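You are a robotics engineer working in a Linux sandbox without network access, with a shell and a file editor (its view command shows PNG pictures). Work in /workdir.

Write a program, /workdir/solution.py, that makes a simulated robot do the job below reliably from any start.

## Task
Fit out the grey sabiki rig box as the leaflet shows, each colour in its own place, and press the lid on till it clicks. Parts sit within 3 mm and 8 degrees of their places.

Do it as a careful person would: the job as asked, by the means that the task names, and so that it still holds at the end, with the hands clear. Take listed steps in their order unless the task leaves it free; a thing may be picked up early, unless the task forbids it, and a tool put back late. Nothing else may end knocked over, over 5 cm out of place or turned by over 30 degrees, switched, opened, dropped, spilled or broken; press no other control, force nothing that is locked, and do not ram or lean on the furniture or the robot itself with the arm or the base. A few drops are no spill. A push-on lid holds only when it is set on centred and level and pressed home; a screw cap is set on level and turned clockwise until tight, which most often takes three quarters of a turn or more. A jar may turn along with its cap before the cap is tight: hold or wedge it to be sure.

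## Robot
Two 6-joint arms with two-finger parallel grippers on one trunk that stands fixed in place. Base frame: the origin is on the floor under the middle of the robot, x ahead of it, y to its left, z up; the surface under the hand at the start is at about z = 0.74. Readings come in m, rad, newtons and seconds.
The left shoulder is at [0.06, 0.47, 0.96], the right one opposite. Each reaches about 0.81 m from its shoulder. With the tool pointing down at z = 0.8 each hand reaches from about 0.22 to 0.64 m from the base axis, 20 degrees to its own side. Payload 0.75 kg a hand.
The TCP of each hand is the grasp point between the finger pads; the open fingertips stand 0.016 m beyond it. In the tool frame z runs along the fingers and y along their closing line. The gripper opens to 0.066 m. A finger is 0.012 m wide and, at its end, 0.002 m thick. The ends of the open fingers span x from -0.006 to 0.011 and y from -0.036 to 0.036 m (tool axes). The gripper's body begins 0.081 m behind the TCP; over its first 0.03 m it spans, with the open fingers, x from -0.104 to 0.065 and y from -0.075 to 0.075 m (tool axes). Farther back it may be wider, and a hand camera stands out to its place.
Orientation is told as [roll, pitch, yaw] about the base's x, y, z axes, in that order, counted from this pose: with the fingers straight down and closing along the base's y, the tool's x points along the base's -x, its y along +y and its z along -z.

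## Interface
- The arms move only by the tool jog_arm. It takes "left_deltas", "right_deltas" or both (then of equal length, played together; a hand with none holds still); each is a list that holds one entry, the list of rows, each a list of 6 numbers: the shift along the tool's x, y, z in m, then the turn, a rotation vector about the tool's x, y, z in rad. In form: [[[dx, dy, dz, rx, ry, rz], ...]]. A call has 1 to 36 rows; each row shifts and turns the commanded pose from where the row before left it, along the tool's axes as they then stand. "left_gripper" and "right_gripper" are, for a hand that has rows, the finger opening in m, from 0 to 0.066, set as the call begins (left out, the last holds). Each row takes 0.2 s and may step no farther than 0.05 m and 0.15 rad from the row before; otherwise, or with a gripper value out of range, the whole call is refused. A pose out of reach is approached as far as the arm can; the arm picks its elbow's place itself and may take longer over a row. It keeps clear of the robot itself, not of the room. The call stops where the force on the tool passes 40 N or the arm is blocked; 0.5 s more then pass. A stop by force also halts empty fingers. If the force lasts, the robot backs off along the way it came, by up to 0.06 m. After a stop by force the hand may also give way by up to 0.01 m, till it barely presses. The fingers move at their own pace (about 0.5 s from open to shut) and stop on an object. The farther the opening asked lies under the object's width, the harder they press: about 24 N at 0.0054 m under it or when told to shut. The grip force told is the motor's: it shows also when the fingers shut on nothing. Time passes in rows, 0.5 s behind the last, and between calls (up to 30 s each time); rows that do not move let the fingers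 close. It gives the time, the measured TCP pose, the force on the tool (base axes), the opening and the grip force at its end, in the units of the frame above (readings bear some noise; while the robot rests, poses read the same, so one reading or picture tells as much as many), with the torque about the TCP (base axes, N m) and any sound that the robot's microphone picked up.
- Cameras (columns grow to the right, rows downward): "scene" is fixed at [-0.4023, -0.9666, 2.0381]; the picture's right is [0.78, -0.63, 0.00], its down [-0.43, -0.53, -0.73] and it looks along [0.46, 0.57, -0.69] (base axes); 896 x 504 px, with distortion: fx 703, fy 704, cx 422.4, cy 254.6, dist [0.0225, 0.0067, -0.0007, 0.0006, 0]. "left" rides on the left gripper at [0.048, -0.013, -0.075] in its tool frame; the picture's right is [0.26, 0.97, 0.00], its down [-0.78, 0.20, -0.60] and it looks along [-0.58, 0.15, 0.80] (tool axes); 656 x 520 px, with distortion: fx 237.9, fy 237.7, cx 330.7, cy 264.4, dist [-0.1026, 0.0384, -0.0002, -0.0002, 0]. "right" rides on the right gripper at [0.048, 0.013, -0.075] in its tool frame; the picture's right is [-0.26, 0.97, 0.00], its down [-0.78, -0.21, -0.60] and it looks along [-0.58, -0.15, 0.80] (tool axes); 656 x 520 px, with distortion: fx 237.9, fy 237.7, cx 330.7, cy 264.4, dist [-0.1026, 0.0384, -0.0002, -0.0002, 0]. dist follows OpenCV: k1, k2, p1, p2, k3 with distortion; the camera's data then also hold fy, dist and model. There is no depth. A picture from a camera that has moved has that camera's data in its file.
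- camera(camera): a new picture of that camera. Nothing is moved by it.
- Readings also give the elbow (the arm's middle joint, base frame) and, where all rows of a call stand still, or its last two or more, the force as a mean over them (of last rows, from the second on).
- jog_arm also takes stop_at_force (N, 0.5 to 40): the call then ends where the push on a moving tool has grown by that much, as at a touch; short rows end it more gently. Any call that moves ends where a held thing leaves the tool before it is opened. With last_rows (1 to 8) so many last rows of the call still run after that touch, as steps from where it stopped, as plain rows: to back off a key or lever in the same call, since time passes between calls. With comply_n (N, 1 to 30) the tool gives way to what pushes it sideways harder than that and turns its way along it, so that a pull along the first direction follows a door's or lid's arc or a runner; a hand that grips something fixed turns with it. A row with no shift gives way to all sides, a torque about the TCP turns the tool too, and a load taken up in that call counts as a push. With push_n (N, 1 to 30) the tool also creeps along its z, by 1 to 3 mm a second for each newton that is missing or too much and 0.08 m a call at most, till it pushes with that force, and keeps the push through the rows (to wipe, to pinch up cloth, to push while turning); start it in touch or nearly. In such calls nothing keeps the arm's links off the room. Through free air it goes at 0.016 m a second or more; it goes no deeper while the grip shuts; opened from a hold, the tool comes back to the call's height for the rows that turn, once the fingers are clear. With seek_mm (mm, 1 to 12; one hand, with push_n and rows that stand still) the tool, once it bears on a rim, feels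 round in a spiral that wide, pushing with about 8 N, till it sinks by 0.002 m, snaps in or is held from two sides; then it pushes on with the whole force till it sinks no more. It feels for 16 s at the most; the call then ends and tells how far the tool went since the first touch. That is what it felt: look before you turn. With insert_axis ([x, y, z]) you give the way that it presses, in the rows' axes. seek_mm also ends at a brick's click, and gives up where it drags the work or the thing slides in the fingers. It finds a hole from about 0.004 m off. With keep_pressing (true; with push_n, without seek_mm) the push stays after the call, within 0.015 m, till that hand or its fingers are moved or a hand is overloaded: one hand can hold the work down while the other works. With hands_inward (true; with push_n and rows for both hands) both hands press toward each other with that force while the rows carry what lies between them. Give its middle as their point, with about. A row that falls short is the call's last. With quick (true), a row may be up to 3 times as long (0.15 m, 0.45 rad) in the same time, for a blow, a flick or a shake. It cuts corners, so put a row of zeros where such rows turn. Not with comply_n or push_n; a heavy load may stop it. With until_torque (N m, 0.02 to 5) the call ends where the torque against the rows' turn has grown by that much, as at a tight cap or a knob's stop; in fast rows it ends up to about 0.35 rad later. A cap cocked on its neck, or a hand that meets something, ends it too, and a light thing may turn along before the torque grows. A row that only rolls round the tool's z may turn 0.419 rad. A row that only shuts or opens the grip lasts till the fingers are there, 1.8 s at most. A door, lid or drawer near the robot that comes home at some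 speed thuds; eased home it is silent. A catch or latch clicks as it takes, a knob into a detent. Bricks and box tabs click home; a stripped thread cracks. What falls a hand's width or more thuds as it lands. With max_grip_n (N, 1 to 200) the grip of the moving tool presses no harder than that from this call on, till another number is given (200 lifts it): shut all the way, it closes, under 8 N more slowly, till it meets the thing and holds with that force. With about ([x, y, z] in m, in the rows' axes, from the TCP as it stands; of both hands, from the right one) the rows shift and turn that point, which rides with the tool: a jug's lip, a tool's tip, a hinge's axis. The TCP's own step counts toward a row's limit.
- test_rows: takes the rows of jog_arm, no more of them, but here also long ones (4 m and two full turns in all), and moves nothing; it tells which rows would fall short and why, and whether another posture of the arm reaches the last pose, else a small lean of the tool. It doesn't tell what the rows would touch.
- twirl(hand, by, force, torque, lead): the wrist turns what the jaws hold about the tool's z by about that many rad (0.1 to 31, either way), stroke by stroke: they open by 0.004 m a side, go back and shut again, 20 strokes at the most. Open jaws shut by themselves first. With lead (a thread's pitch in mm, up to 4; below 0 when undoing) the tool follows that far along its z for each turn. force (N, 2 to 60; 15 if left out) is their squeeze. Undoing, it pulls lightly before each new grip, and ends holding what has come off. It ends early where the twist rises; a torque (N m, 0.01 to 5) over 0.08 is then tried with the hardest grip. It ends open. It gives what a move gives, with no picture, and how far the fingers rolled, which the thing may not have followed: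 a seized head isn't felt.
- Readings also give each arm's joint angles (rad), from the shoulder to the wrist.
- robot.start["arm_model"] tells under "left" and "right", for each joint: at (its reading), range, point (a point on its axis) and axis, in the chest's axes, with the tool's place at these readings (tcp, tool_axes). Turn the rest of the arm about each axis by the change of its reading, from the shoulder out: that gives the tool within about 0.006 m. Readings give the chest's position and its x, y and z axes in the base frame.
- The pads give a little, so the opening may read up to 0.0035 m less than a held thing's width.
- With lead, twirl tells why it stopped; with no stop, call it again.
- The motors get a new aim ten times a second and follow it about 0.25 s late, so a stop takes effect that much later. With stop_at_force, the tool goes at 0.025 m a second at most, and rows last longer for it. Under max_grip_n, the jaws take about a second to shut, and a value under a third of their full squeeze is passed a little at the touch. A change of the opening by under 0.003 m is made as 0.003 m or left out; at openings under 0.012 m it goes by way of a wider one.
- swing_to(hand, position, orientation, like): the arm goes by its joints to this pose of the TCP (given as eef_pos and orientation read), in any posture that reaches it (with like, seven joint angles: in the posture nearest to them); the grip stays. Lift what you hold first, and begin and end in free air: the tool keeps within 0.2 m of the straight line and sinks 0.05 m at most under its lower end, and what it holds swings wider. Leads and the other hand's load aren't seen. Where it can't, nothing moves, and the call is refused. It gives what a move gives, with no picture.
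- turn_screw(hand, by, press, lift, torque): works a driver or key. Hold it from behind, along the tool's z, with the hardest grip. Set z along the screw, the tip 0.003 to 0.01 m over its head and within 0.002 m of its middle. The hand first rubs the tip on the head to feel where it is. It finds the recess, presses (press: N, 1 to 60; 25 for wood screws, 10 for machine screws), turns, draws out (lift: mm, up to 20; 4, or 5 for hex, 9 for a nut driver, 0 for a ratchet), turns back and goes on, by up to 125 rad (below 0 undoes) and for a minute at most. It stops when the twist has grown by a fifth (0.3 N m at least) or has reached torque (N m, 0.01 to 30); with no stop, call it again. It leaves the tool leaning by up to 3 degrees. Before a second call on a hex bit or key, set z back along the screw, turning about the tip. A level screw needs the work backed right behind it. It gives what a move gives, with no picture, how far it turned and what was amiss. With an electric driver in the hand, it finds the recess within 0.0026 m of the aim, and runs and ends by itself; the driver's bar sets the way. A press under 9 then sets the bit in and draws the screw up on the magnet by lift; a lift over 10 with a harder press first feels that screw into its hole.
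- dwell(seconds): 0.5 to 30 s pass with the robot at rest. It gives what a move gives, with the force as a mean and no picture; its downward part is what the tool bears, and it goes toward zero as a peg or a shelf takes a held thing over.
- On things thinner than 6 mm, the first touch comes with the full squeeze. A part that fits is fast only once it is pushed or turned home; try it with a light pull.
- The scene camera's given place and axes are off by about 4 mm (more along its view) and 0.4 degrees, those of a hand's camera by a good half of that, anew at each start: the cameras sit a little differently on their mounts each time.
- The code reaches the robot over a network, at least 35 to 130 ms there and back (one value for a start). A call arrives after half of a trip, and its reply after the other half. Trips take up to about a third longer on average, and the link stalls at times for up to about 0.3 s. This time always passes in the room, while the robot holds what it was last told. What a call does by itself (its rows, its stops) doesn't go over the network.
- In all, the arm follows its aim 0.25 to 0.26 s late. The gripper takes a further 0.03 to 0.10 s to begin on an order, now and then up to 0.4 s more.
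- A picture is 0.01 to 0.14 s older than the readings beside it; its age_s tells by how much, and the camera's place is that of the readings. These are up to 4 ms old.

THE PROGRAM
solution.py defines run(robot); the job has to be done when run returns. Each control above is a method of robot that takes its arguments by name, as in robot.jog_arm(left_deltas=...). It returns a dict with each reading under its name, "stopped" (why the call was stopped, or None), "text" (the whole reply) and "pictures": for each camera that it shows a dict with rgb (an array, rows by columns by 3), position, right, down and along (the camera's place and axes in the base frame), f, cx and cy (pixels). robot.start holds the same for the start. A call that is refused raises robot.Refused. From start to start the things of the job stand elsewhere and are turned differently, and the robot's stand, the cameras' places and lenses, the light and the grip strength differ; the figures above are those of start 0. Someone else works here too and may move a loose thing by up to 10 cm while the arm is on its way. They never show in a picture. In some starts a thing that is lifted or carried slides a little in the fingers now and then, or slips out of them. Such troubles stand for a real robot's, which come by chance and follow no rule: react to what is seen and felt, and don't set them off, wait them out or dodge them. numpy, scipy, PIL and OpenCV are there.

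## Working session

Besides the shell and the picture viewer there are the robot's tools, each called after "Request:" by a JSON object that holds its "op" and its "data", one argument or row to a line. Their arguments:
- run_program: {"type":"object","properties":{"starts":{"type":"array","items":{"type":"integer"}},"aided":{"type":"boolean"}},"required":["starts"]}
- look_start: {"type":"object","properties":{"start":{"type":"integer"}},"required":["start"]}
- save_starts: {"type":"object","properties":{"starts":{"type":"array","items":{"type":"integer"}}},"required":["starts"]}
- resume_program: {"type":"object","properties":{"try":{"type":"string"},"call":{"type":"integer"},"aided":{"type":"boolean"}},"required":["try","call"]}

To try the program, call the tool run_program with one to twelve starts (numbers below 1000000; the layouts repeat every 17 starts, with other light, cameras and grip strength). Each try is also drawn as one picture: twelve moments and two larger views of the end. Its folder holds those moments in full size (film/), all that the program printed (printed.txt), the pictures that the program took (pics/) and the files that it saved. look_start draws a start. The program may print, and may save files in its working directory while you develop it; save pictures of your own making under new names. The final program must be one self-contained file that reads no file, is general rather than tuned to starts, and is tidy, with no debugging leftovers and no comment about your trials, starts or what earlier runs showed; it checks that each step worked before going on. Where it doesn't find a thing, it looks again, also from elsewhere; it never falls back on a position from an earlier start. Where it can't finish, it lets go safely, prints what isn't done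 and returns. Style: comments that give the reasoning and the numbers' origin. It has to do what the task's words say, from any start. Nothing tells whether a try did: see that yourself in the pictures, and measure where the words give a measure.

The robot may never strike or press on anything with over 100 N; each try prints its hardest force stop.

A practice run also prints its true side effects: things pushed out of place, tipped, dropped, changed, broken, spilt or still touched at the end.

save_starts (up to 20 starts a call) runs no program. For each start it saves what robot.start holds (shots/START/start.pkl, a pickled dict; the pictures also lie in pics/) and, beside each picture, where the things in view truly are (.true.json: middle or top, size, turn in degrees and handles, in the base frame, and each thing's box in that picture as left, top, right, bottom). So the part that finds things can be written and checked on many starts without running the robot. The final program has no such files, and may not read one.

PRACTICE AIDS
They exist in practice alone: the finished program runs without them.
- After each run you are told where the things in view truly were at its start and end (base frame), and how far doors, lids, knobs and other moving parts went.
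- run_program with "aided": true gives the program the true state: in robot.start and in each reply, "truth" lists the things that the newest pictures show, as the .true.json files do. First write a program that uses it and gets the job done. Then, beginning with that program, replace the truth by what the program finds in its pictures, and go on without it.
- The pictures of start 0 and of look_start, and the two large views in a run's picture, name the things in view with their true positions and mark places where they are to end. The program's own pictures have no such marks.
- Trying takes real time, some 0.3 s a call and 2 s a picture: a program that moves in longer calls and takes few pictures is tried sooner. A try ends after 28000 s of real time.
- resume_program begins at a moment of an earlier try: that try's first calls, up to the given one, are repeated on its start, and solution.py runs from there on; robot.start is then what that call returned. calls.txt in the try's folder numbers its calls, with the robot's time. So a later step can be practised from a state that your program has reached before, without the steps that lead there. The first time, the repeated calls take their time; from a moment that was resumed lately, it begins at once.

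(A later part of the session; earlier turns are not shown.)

```bash
cd /workdir && cat src/80_bench.py && cat dev/ed.py
```

```text
# ------------------------------------------------------------------ the bench

class Bench:
    """What is known of the table and the arms, and the looks and trips that it takes to keep that up."""

    # Spots whose views from 220 mm overlap and together cover the board and the table around it.
    LOOKOUTS = ((-100, 200), (-140, 10), (-130, -230), (100, -170), (100, 40), (110, 250), (0, -380), (-60, 380))

    def __init__(self, robot):
        self.robot, self.kit = robot, Body(kit_shape())
        self.steps = leaflet_steps()
        self.parts = [part for group in self.steps for part in group]
        self.arms = [Arm(robot, side) for side in ("right", "left")]
        self.fixtures, self.ground = [self.kit], None
        self.working = None     # the arm that is out over the board

    def standing(self, *but):
        but += tuple(arm.load.part for arm in self.arms if arm.load)
        return [part for part in self.parts if part.pose is not None and part not in but]

    def around(self, *but):
        return self.fixtures + self.standing(*but)

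    def terrain(self, *but):
        return Terrain(self.standing(*but), self.ground)

    def clicked(self, part):
        return part.snaps and any(arm.clicked for arm in self.arms)

    # -- getting ready

    def picture(self, camera):
        return View(self.robot.camera(camera=camera)["pictures"][camera])

    def fit_mount(self, arm):
        """Find where the camera sits on the hand from the outline of the fingers, wide open and nearly shut."""
        cov = spread(2.2, 0.2)      # the makers' figures
        for opening in (20, WIDE_OPEN):
            arm.set_fingers(opening)
            view = self.picture(arm.side)
            view.pose = arm.mount
            match = fit_camera(view, arm.fingers(np.eye(4)), [], arm.mount, cov)
            if match.score > 0.4:
                arm.mount, cov = match.pose, match.cov

    def get_ready(self):
        view = View(self.robot.start["pictures"]["scene"])
        for arm in self.arms:
            arm.swing(arm.parked)
        kit_in_base = locate_kit(view, self.kit)
        if kit_in_base is None:
            view = self.picture("scene")
            kit_in_base = locate_kit(view, self.kit)
        if kit_in_base is None:
            raise Setback("the box is not to be seen")
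        easel = locate_easel(view, self.kit)
        self.fixtures += [easel] if easel else []
        self.ground = Terrain(self.fixtures)
        for arm in self.arms:
            self.fit_mount(arm)
            arm.calibration = Calibration(arm.links, kit_in_base, arm.q)

    # -- looking

    def look(self, arm):
        """A picture of the hand's camera, placed by the kit in it. The arm's calibration learns from it."""
        view = self.picture(arm.side)
        # The first match is searched for widely, and all later ones build on it. So it has to be a good one.
        doubts, toll, least = ((0, 0.1, 0.4), 0.08, 0.3) if arm.calibration.learnt else ((0.5, 1, 1, 1.5, 1.5), 0, 0.42)
        trials = []
        for doubt in doubts:
            calibration = copy.copy(arm.calibration)
            calibration.loosen(doubt)
            tool = calibration.tool(arm.q)
            view.pose = tool @ arm.mount
            match = fit_camera(view, [self.kit], self.around()[1:], tool, calibration.spread(arm.q), arm.carried(tool))
            trials.append((match.score - toll * len(trials), match, calibration))
            if match.score > 0.5:
                break
        _, match, calibration = max(trials, key=lambda trial: trial[0])
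        if match.score > least:
            calibration.learn(arm.q, match)
            arm.calibration = calibration
            arm.q = calibration.joints(match.pose)      # finer than the joints read
        view.pose, view.hand = arm.tool @ arm.mount, arm.carried(arm.tool)
        return view

    def see(self, view, part, *guesses):
        """Bring a part's pose up to date. Returns whether it shows.

        A guess is a height over the last pose, a spread in place and in bearing, and a footing.
        A later guess has to earn its place by a clearly better match.
        """
        best, bar, others, last = None, part.least_score, self.around(part), part.pose
        for height, shift, yaw, footing in guesses:
            match = fit_at_rest(view, part, raised(last, height), others, shift, yaw, footing)
            if match.score > bar and match.count >= 12:
                best, bar = match, match.score + 0.08
                part.pose, part.footing = match.pose, footing
            bar = max(bar, part.least_score + 0.1)
            if bar > 0.8:
                break
        return best is not None

    def see_load(self, arm, view, margin):
        """Bring the pose of the part in the fingers up to date. A slip has to match better by the margin.

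        One camera can hardly tell how far a small part is. But the pads leave it free only in their own plane,
        so the likely slips are tried one by one: along the fingers, downward, round the pads, and any of these.
        """
        tool, load = arm.tool, arm.load
        down = unit(-tool[2, :3] * [1, 0, 1])
        slips = [(far * way, (0.5, 0.3, 2.5), 2) for way in [Z] + [down] * bool(down[2] < 0.97) for far in (-4, 4, 10)]
        slips += [(0 * Z, (0.8, 0.3, 1.5), 12), (6 * down, (0.8, 0.3, 3), 12), (4 * down, (4, 0.4, 5), 10)]
        rocking = min(1.2, 0.6 / load.part.shape.radius / DEG)      # a grip that holds lets no end move far
        trials = [(load.seat, (0.5, 0.3, 0.6), rocking)] + [(pose(slip) @ load.gripped, *rest) for slip, *rest in slips]
        bar = load.part.least_score
        for number, (where, shift, angle) in enumerate(trials):
            body = Body(load.part.shape, tool @ where)
            cov = spread(shift, (0.7, angle, 0.7), tool, body.pose[:3, 3] - carry(tool, PAD))
            match = fit_body(view, body, self.around(), cov, arm.fingers(tool))
            found = inverse(tool) @ match.pose
            between_pads = number == 0 or abs(carry(found @ inverse(load.gripped), PAD)[1]) < 1.5
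            if match.score > bar and match.count >= 12 and between_pads:
                load.pose, load.seat = found, found if number else load.seat
                bar = match.score + (0.04 if number else margin)
            if bar > 0.8:
                break
        view.hand = arm.carried(tool)

    # -- trips

    def travel(self, arm, goal, opening=None):
        """Go up, across above everything, and down to a pose of the tool."""
        if self.working not in (None, arm):
            self.park()
        self.working = arm
        if not arm.aim_known:
            self.check(arm, arm.shift(raised(arm.tool, max(150 - arm.tool[2, 3], 0))))
            arm.swing(arm.q)
        points = np.vstack([BODY_POINTS, finger_points(max(arm.gap, opening or 0), 0), arm.load_points()])
        start, end, terrain = arm.tool, raised(goal, arm.DROP), self.terrain()
        q_from, q_to = arm.calibration.joints(np.array([start, end]))
        distance = np.linalg.norm((end - start)[:2, 3])
        # The bearing goes the way of the joints, so that the wrist never meets its stops.
        shares = np.r_[0, eased(int(max(distance / (18 if arm.load else 32), np.abs(q_to - q_from).max() / 0.11)) + 2)]
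        path = np.array([pose(start[:3, 3] + share * (end - start)[:3, 3],
                              arm.calibration.tool(q_from + share * (q_to - q_from))[:3, :3]) for share in shares])
        path[:, 2, 3] = min(start[2, 3], end[2, 3])
        path[0], path[-1] = start, end
        lifts = (8 - terrain.room(path, points, 9)).clip(0)
        if distance > 25 and arm.load and all(part.pose is not None for part in self.parts):
            # A part is carried low, as it would bounce and roll away if it fell from high up.
            lifts[:-1] = (12 - terrain.room(path[:-1], points, 10)).clip(0)
        elif distance > 25:
            lifts = np.maximum(lifts, [TRAVEL_Z - carry(tool, points)[:, 2].min() for tool in path])
        heights = path[:, 2, 3] + lifts
        # One crest and no dips, since the arm cuts corners.
        heights = np.minimum(np.maximum.accumulate(heights), np.maximum.accumulate(heights[::-1])[::-1])
        path[:, 2, 3] = np.maximum(heights, np.maximum(np.r_[heights[1:], 0], np.r_[0, heights[:-1]]))
        # A part is drawn out of its holder slowly.
        drawn = raised(start, min(path[0, 2, 3] - start[2, 3], 18))
        rise = line(start, drawn, 4) + line(drawn, path[0], 12) if arm.load else line(start, path[0], 12)
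        self.check(arm, arm.land(goal, rise + list(path), opening=opening))

    def check(self, arm, stopped):
        """Raise a setback if a move did not run to its end or the load has gone."""
        if arm.load and (arm.gap < 0.4 * arm.load.gap or "left the tool" in (stopped or "")):
            part, here, arm.load = arm.load.part, arm.tool @ arm.load.pose, None
            part.ambiguous = True
            if np.linalg.norm((here - part.pose)[:2, 3]) > 10:      # else it has most likely fallen back where it was
                part.pose = here
                part.lose()
            raise Setback("it slipped out of the fingers")
        if stopped:
            raise Setback(stopped)

    def park(self):
        arm = self.working
        if arm is not None:
            self.travel(arm, arm.calibration.tool(arm.parked))
            self.working = None

    def look_at(self, spot, distance, arm=None):
        """A view with the spot in the upper part of the picture, which the fingers leave free; None if out of reach."""
        own_side = self.arms[int(spot[1] > 20)]
        for arm in [arm] if arm else [self.working or own_side, own_side] if abs(spot[1]) < 100 else [own_side]:
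            for lean in range(0, 50, 5):
                tool = pose((*spot[:2], 0), rotation(-lean * DEG * Y) @ TOOL_DOWN)
                tool = tool @ pose(-arm.mount[:3, 3] * [1, 1, 0] - distance * Z)
                if posture_cost(arm, tool[None])[0] < 0.15 and tool[0, 3] < 20:     # no farther out, for the easel's sake
                    self.travel(arm, tool, WIDE_OPEN)
                    return self.look(arm)
        return None

    def first_look(self, arm, spots):
        """Look from high up till the arm knows where it is."""
        for spot in spots:
            view = self.look_at(spot, 220, arm)
            if arm.calibration.learnt:
                return view
        raise Setback(f"the {arm.side} hand's camera does not make out the kit")

    # -- finding

    def sort_winders(self, view, winders):
        """Tell which winder stands where in their stand, by the colours of their flanges."""
        tints = Tints(view, self.around())
        pixels = np.stack(np.meshgrid(*(np.arange(0, size, 2) for size in view.size)), -1).reshape(-1, 2)
        _, colour, owner = cast(winders + self.fixtures + view.hand, view.eye, view.rays(pixels))
        flanges = [pixels[(owner == i) & (unit(colour) @ unit(winder.colour) > 0.999)] for i, winder in enumerate(winders)]
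        if min(map(len, flanges)) < 10:
            raise Setback("the winders' stand is not to be seen")
        votes = np.array([[lookup(like, flange).mean() for flange in flanges]
                          for like in (tints.like(winder.colour) for winder in winders)])
        for winder, slot in zip(winders, linear_sum_assignment(-np.log(votes + 1e-9))[1]):
            winder.pose = winder.homes[slot].pose

    def sight(self, parts, views):
        """Search the views for these parts, till all are found for sure; else the best sighting counts."""
        sightings = {part: Sighting() for part in parts}
        for view in filter(None, views):
            for part in parts:
                if sightings[part].score < Sighting.SURE:
                    others = self.around(part, *(other for other in parts if sightings[other].score < Sighting.SURE))
                    best = search(view, part, others, Terrain(others[len(self.fixtures):], self.ground), sightings[part])
                    sightings[part], part.pose, part.footing, part.ambiguous = best, best.pose, best.footing, True
            if all(sighting.score >= Sighting.SURE for sighting in sightings.values()):
                break

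    def reconsider(self, view, part):
        """From afar, a part that stands may look like one that lies. So a close view is searched afresh."""
        hunch = Sighting(part.pose, part.footing, 0)
        best = search(view, part, self.around(part), self.terrain(part), hunch, hunch)
        part.pose, part.footing = best.pose, best.footing
        part.ambiguous = abs(best.pose[2, 3] - hunch.pose[2, 3]) > 3

    def views_around(self, where):
        """Close views of a spot from the left, the front and the right."""
        spots = where[:3, 3] * [1, 1, 0] + [(-25, 70, 0), (-85, 0, 0), (-25, -70, 0)]
        return list(filter(None, (self.look_at(spot, 125) for spot in spots)))

    def examine(self, part, hunch, suspects=(), views=None):
        """The sighting that views from several sides make of a hunch."""
        views = views or self.views_around(hunch.pose)
        return Locator(views, part, self.around(part), self.terrain(part)).best(hunch, suspects) if views else hunch

    def find(self, part, view=None):
        """Look for a part around where it last was, then all over the table. Returns whether it shows."""
        def hunches():
            views = self.views_around(part.last)
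            near = Sighting(score=Sighting.FAINT)
            for each in filter(None, [view] + views):
                near = search(each, part, self.around(), self.terrain(), near, known=examined)
            if near.pose is not None:
                yield near, views if np.linalg.norm((near.pose - part.last)[:2, 3]) < 25 else None
            yield Sighting(part.last, PERCHED, 0), views        # too far tipped, maybe, for the search to know it
            for spot in sorted(self.LOOKOUTS, key=lambda spot: np.linalg.norm(spot - part.last[:2, 3])):
                wide = self.look_at(spot, 220)
                far = wide and search(wide, part, self.around(), self.terrain(), Sighting(score=Sighting.FAINT), known=examined)
                if far and far.pose is not None:
                    yield far, None

        part.lose()
        best, examined = Sighting(), []
        for hunch, views in hunches():
            found = self.examine(part, hunch, views=views)
            examined.append(hunch.pose[:3, 3])
            if found.score > best.score and found.edges > part.least_score:
                best = found
            if best.score > Sighting.SURE - 0.1:        # a match in three views is worth more than in one
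                break
        part.pose, part.footing, part.ambiguous = best.pose, best.footing, False
        return part.pose is not None

    def survey(self):
        """Get a first idea of where everything is. Each part is looked at again before it is taken."""
        right, left = self.arms
        winders = [part for part in self.parts if len(part.homes) > 1]
        for part in self.parts:
            if part.homes:
                part.pose = part.homes[winders.index(part) if part in winders else 0].pose
        views = [self.first_look(left, ((-100, 200), (-80, 60), (-130, 130)))]
        self.sort_winders(self.look_at((STAND_X, 250), 130) or views[0], winders)
        views.insert(0, self.first_look(right, ((-140, 10), (-60, -60), (-130, -130))))
        # The lid comes first, as it hides the most.
        loose = sorted((part for part in self.parts if not part.homes), key=lambda part: -part.shape.radius)
        self.sight(loose, itertools.chain(views, (self.look_at(spot, 220) for spot in self.LOOKOUTS[2:])))
def sub(path, old, new, count=1):
    s=open(path).read(); assert old in s, (path, old); open(path,'w').write(s.replace(old,new,count))
def between(path, a, b, new):
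    s=open(path).read(); i=s.index(a); j=s.index(b,i) if b else len(s); open(path,'w').write(s[:i]+new+s[j:])
G,V,K,P,A,L,F,B,W=['/workdir/src/'+n+'.py' for n in('10_geom','20_vision','30_kit','40_parts','50_arm','60_plan','70_find','80_bench','85_work')];H='/workdir/dev/hooks.py'
```

```bash
cd /workdir && cat src/40_parts.py
```

```text
# ------------------------------------------------------------------ the parts
# A part's own axes have their origin in its middle and lie along the kit's once it is in place.

PAD = np.array([3.8, 0, 11])        # tool axes: the middle of a fingertip's last 10 mm
FULL_GRIP = 200


def spins(axis, count):
    result = np.tile(np.eye(4), (count, 1, 1))
    result[:, :3, :3] = Rotation.from_rotvec(np.outer(np.arange(count) * 2 * np.pi / count, axis)).as_matrix()
    return result


def products(first, second):
    return (first[:, None] @ second).reshape(-1, 4, 4)


def step(x=0, y=0, z=0, about_x=0, about_y=0):
    return np.array([x, y, z, about_x * DEG, about_y * DEG, 0])


# How firmly a part's footing fixes it: standard deviations of its lean (degrees) and its height (mm).
LEVEL, SLOTTED, PERCHED = (0.3, 0.1), (2, 0.15), (4, 1.5)


class Berth:
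    """A pose to set a part down in, the heights of the rims that it has to pass, and the way there as steps from that pose.

    The first step is in free air; on the later ones the part may touch walls.
    While it passes the rims, the wrist wags it by so many degrees.
    """

    def __init__(self, where, rims=(), way=None, wag=0):
        self.pose, self.rims, self.wag = where, rims, wag
        self.depth = max(rims, default=0)
        self.way = way or [step(z=z) for z in (self.depth + 2.5, self.depth - 4.5) if z > 1.5] + [step(z=-0.5)]

    def at(self, where):
        return Berth(where, self.rims, self.way, self.wag)

    def ceiling(self, height):
        """How high a part that was sent to this height may stay by friction and still have passed the rims above."""
        if not self.rims:
            return 8        # on the bare board, a part that stops early just sits lower in the fingers
        rim = min([rim for rim in self.rims if rim > height] + [6] * int(height < 0))      # at the end, the box's lowest rib
        return max(0.8 * rim, rim - 1.3)


class Part(Body):
    """One thing of the kit: its shape, how it can be held and lie, and where it belongs."""

    loose = True

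    def __init__(self, name, solids, berth, holds, turns=(), axis=None, homes=(), squeeze=FULL_GRIP, spare=0):
        super().__init__(Shape(solids), None)
        self.name, self.berth, self.axis, self.homes = name, berth, axis, list(homes)
        self.colour = solids[0].colour
        # What to look for it by: each key is a colour (None for holes) and the corners of the patches that have it.
        self.keys = [(self.colour, [np.vstack([solid.corners[::len(solid.corners) // 16 or 1] for solid in solids
                                               if (solid.colour == self.colour).all()])])]
        self.squeeze = squeeze          # N
        self.spare = spare              # mm it may be let fall when the fingers have no room at the very bottom
        self.relays = list(homes)       # where it can wait upright for another grip
        self.host = None                # the part that it sits in
        self.least_score = 0.3          # the share of its edges that has to show
        self.tolerance = (2.7, 7)       # the task's 3 mm and 8 degrees, less what the camera may be off
        self.snaps = False              # whether it clicks home
        self.labels = []                # what tells its sides apart: a face's pose and its picture, 2 px a millimetre
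        self.half = np.abs(self.shape.corners).max(0)
        self.tallest = min(self.half.max() / 1.2, 30)       # how high its middle can be with it other than upright
        self.footing = SLOTTED
        self.last = np.eye(4)           # where it was when it got lost
        self.tried = None               # the arm and the tool's pose of the latest grip on it
        self.grudges = []               # those of the grips that came to nothing
        self.mirages = []               # spots where it seemed to be but could not be taken
        self.ambiguous = False          # whether a close look still has to tell which way it lies

        # Twins are the turns that leave the part looking the same.
        flips = np.eye(4)[None]
        for flip in turns:
            flips = products(flips, spins(flip, 2))
        self.twins = flips if axis is None else products(flips, spins(axis, 24))
        self.fine_twins = flips if axis is None else products(flips, spins(axis, 360))

        # A hold is a pad point, a closing line, a width and a cost; the hand may come from any side of it.
        grips = []
        for point, closing, _, _ in holds:
            first = pose(axes=np.c_[np.cross(Z, closing), closing, -Z] if closing[2] == 0 else np.c_[Y, Z, X])
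            grips.append(pose(point) @ products(spins(closing, 48) @ first, spins(Z, 2)) @ pose(-PAD))
        self.grips = np.concatenate(grips)
        self.widths, self.grip_costs = np.repeat([hold[2:] for hold in holds], 96, axis=0).T

    @property
    def place(self):
        return self.berth.pose if self.host is None else self.host.pose @ self.berth.pose

    def lose(self, mirage=False):
        if self.pose is not None:
            self.mirages += [self.pose[:3, 3]] * mirage
            self.last, self.pose = self.pose, None

    def twin_nearest(self, target, where):
        twins = target @ self.fine_twins
        return twins[np.einsum("nij,ij->n", twins[:, :3, :3], where[:3, :3]).argmax()]

    def error(self, where, target):
        """Distance (mm) and angle (degrees) from a target."""
        off = difference(where, self.twin_nearest(target, where))
        return np.linalg.norm(off[:3]), np.linalg.norm(off[3:]) / DEG

    def distinct(self, poses):
        """The poses, less those that are twins of an earlier one."""
        found, twins = [], np.zeros((1, 9))
        for where in poses:
            if (twins @ where[:3, :3].ravel()).max() < 2.99:        # the trace of a turn by 6 degrees
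                found.append(where)
                twins = np.vstack([twins, (where @ self.fine_twins)[:, :3, :3].reshape(-1, 9)])
        return found

    def righted(self, where):
        """The twin of a pose that has the same side up as one of the rests, so that their grips agree."""
        twins, ups = where @ self.fine_twins, np.array([rest[2, :3] for rest in self.rests])
        kept = np.einsum("nii->n", self.fine_twins)
        return twins[((twins[:, 2, :3] @ ups.T).max(1) + 1e-4 * kept).argmax()]

    def look_alikes(self, where):
        """The poses on the same footing that fill the same space to 2 mm, this one first; none stands on its head."""
        cube = Rotation.create_group("O").as_matrix()
        others = [where @ pose(axes=axes) for axes in cube if np.abs(np.abs(axes) @ self.half - self.half).max() < 2]
        others = self.distinct([where] + [self.righted(other) for other in others if other[2, 2] > -0.5])
        return [raised(other, (np.abs(other[2, :3]) - np.abs(where[2, :3])) @ self.half) for other in others]

    def rests(self):
        """The poses in which it can lie on a level top at the origin, twins left out."""
        found = []
        for vector in (0 * X, X, -X, Y, -Y, 2 * X):
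            lying = turn(vector * np.pi / 2)
            up = lying[2, :3]
            footprint = np.sort(self.half[np.abs(up) < 0.5])
            height = -(self.shape.corners @ up).min()
            steady = footprint[0] > 0.2 * height and (height <= self.tallest or up[2] > 0.5)
            if steady and not any((self.twins[:, :3, :3] @ up @ other[2, :3]).max() > 0.99 for other in found):
                found.append(raised(lying, height))
        return found


def plate(half, colour):
    return block(*[(-h, h) for h in half], colour)


def level(degrees):
    return np.array([np.cos(degrees * DEG), np.sin(degrees * DEG), 0])


def in_front_row(y, half_height, room):
    """A berth between the front wall and the rail, for a part that has this much room each way along x.

    The wall stands 20 mm over the floor, the ribs across 12 mm and the rail 6 mm. So the part passes one rim
    at a time, keeping off the wall and the corners at first, and is then leant on the wall to pass the rail.
    """
    clear, lean, inward = 1.5, 2 * room - 3.2, -y / 120
    return Berth(pose((BAY_X, y, FLOOR_Z + half_height)), (20, 12, 6),
                 [step(clear, inward, 22.5), step(clear, inward, 15.5), step(lean, 0, 7), step(lean, 0, -0.5)])


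HOLES = {8: -31.5, 7: -9.5, 6: 12.5, 5: 34.5}       # the rack's holes along its length, by the sinker's radius
HOLE_DEPTH = 22


def make_rack():
    solids = [plate((14.9, 45.9, 15), (230, 194, 141))]
    solids += [spot(r + 0.9, (0, y), 15, (80, 63, 43)) for r, y in HOLES.items()]
    holds = [((0, y, z), X, 29.8, cost + abs(y) / 60) for y in (0, -15, 15) for z, cost in ((10.5, 0), (0, 0.5), (12.5, 4))]
    holds += [((x, y, 0), Z, 30, 0.5 + abs(x) / 4) for x in (0, -12.5, 12.5) for y in (-20.5, 23.5)]     # between the holes
    rack = Part("sinker rack", solids, in_front_row(58, 15, 0.6), holds, spare=4)
    rack.least_score = 0.5
    rack.tallest = 46       # too long to be held by its ends, it gets off its side only by way of standing on one
    # Its wood is hardly told from the board's, but its holes are.
    rack.keys.insert(0, (None, [hole.corners[24::2] for hole in solids[1:]]))
    across, along = np.mgrid[-11:11:0.5, -43:43:0.5]
    wood = np.all([np.hypot(across, along - y) > r for r, y in HOLES.items()], 0)
    rack.labels = [(pose(15 * Z, np.c_[Y, -X, Z]), wood.astype(np.float32))]
    return rack


def make_sinker(radius, rack):
    solids = [lathe([(radius, -21.5), (radius, 12.5), (radius / 2, 16.5)], (105, 98, 95))]
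    holds = [((0, 0, z), level(a), 2 * radius, cost) for a in range(0, 180, 15) for z, cost in ((8.5, 0), (0, 0.5))]
    holds.append(((0, 0, 0), Z, 43, 1.5))       # end to end, with its eye
    berth = Berth(pose((0, HOLES[radius], 15 - HOLE_DEPTH + 21.5)), [HOLE_DEPTH])
    sinker = Part(f"{2 * radius} mm sinker", solids, berth, holds, axis=Z, spare=4,
                  homes=[Berth(pose((STRIP_X, STRIP_YS[radius], 3 + 21.5)), [9])])
    sinker.host = rack
    return sinker


def make_long_divider():
    # Its length leaves 0.6 mm at each end. So it goes in tipped: the low end first, with room to spare,
    # and the other follows while the first is kept against its wall. An end that comes down beside its slot
    # only pivots the plate in the fingers and is not felt, so both ends are wagged by 2 mm to find their slots.
    way = [step(y=y, z=z, about_x=-2.8) for y, z in ((-0.9, 28), (-0.9, 20.5), (2.2, 17.5), (2.2, 10))]
    # Tipped like that, the ends pass the 20 mm wall while the middle is 5 mm higher and 5 mm lower.
    berth = Berth(pose((DIVIDER_X, 0, FLOOR_Z + 16)), (25, 15), way + [step(y=0.5, z=2), step(z=-0.5)], wag=1.1)
    holds = [((0, y, 9), X, 3, abs(y) / 90 + (y / 75) ** 2) for y in range(-90, 91, 15)]
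    return Part("long divider", [plate((1.5, 107.4, 16), WHITE)], berth, holds, turns=(Z, X),
                homes=[Berth(pose((RAIL_X, RAIL_Y, 16)), [12])])


def make_short_divider(groove_y, clip_y):
    holds = [((0, 0, 12.5), Y, 3, 0), ((0, 0, 12.5), X, 29.8, 2)]
    return Part("short divider", [plate((14.9, 1.5, 17), WHITE)], in_front_row(groove_y, 17, 0.6), holds, turns=(Z, X),
                homes=[Berth(pose((CLIP_X, clip_y, 17)), [12])], spare=3)


# The word on the carton, 36 x 13 mm. It reads from the bottom up, and nothing else tells the top from the bottom.
SNAPS = (" ####  ## ###   ####  ######  #### ",
         "## ### ######   ####  ## ### ## ###",
         "####   ######  ###### ###### ####  ",
         "  #### ######  ###### #####    ####",
         "## ### ## ###  ###### ###    ## ###",
         " ####  ## ### ### ### ###     #### ")


def make_carton():
    holds = [((0, 0, z), closing, width, cost) for closing, width in ((X, 28.4), (Y, 26.5))
             for z, cost in ((16.5, 0), (0, 0.3))] + [((0, 0, 0), Z, 48, 1)]
    carton = Part("snap carton", [plate((14.4, 13.4, 24), (135, 85, 60))], in_front_row(-90.5, 24, 1.3),
                  holds, turns=(Z,), squeeze=8)
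    word = cv2.resize((np.array([list(row) for row in SNAPS]) == "#").astype(np.float32), (72, 26))
    carton.labels = [(pose(14.4 * side * X, np.c_[Z, -side * Y, side * X]), word) for side in (-1, 1)]
    return carton


def make_tube(name, colour, y):
    solids = [lathe([(10.75, -23.2), (10.75, 12.5)], colour), lathe([(11.35, 12.5), (11.35, 23.2)], colour)]
    holds = [((0, 0, z), level(a), width, cost) for a in range(0, 180, 15)
             for z, width, cost in ((18, 22.2, 0), (0, 21, 0.3), (7, 21, 0.6), (-9, 21, 0.6))] + [((0, 0, 0), Z, 46.4, 1)]
    return Part(f"{name} bead tube", solids, Berth(pose((BAY_X, y, FLOOR_Z + 23.2)), [10.5]), holds, axis=Z, squeeze=15)


WINDERS = {"red": (172, 48, 42), "orange": (228, 112, 43), "yellow": (232, 182, 45), "green": (65, 115, 60),
           "teal": (46, 108, 100), "blue": (56, 82, 130), "purple": (118, 74, 138)}     # in the leaflet's order


def make_winder(name, slot_y):
    """A winder's own z is its axis, which lies along the box."""
    on_edge = rotation(X * np.pi / 2)
    solids = [lathe([(26.5, 2.2 * s), (26.5, 7.5 * s)], WINDERS[name], facets=48) for s in (-1, 1)]
    solids += [lathe([(25.9, -2.2), (25.9, 2.2)], (185, 180, 160)), lathe([(10.2, -7.55), (10.2, 7.55)], (215, 200, 180))]
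    slots = {y: Berth(pose((WINDER_X, y, FLOOR_Z + 26.5), on_edge), [16]) for y in SLOT_YS}
    holds = [(17 * level(a), Z, 15, 0) for a in range(0, 360, 30)]
    holds += [((0, 0, 0), level(a), 53, 1) for a in range(0, 180, 15)]
    winder = Part(f"{name} winder", solids, slots[slot_y], holds, turns=(X,), axis=Z,
                  homes=[Berth(pose((STAND_X, y, 26.2), on_edge), [14]) for y in STAND_YS])
    winder.relays += slots.values()
    return winder


def make_lid():
    solids = [block((-7, 7), (-39.4, 39.4), (23, 39), (95, 90, 88)), plate((53.4, 114.2, 23), (190, 165, 140))]
    holds = [((0, y, 32), X, 14, abs(y) / 40) for y in range(-30, 31, 10)]
    loose = SHOULDER_Z + 1      # where its rim rests till it is pressed home
    rims = LIP_Z - loose, (LIP_Z - loose) / 2       # with just one end on the lip, its middle is half as high
    lid = Part("lid", solids, Berth(pose((0, 0, loose + 23)), rims), holds, turns=(Z,))
    lid.snaps = True
    lid.tolerance = (2, 2)      # with one side on the lip it leans by 2.7 degrees or more
    return lid


def leaflet_steps():
    """The parts, in the groups and the order of the leaflet's steps 2 to 8."""
    rack = make_rack()
    return [[rack],
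            [make_sinker(radius, rack) for radius in HOLES],
            [make_long_divider()],
            [make_short_divider(*ys) for ys in zip(GROOVE_YS, CLIP_YS)],
            [make_carton(), make_tube("pink", (240, 130, 155), RING_YS[1]), make_tube("green", (132, 195, 73), RING_YS[0])],
            # The far slots first: their winders change hands in a middle slot, which has to be free for that.
            [make_winder(*pair) for pair in zip(WINDERS, SLOT_YS)][::-1],
            [make_lid()]]


# The leaflet: an A3 card that leans back by 29.5 degrees, with its lower edge at the origin.
EASEL = Shape([Solid([[(x + dx, y, z) for dx, y in ((0, -210), (0, 210), (3, 210), (3, -210))]
                      for x, z in ((0, 0), (149, 263))], (250, 240, 225))])
```

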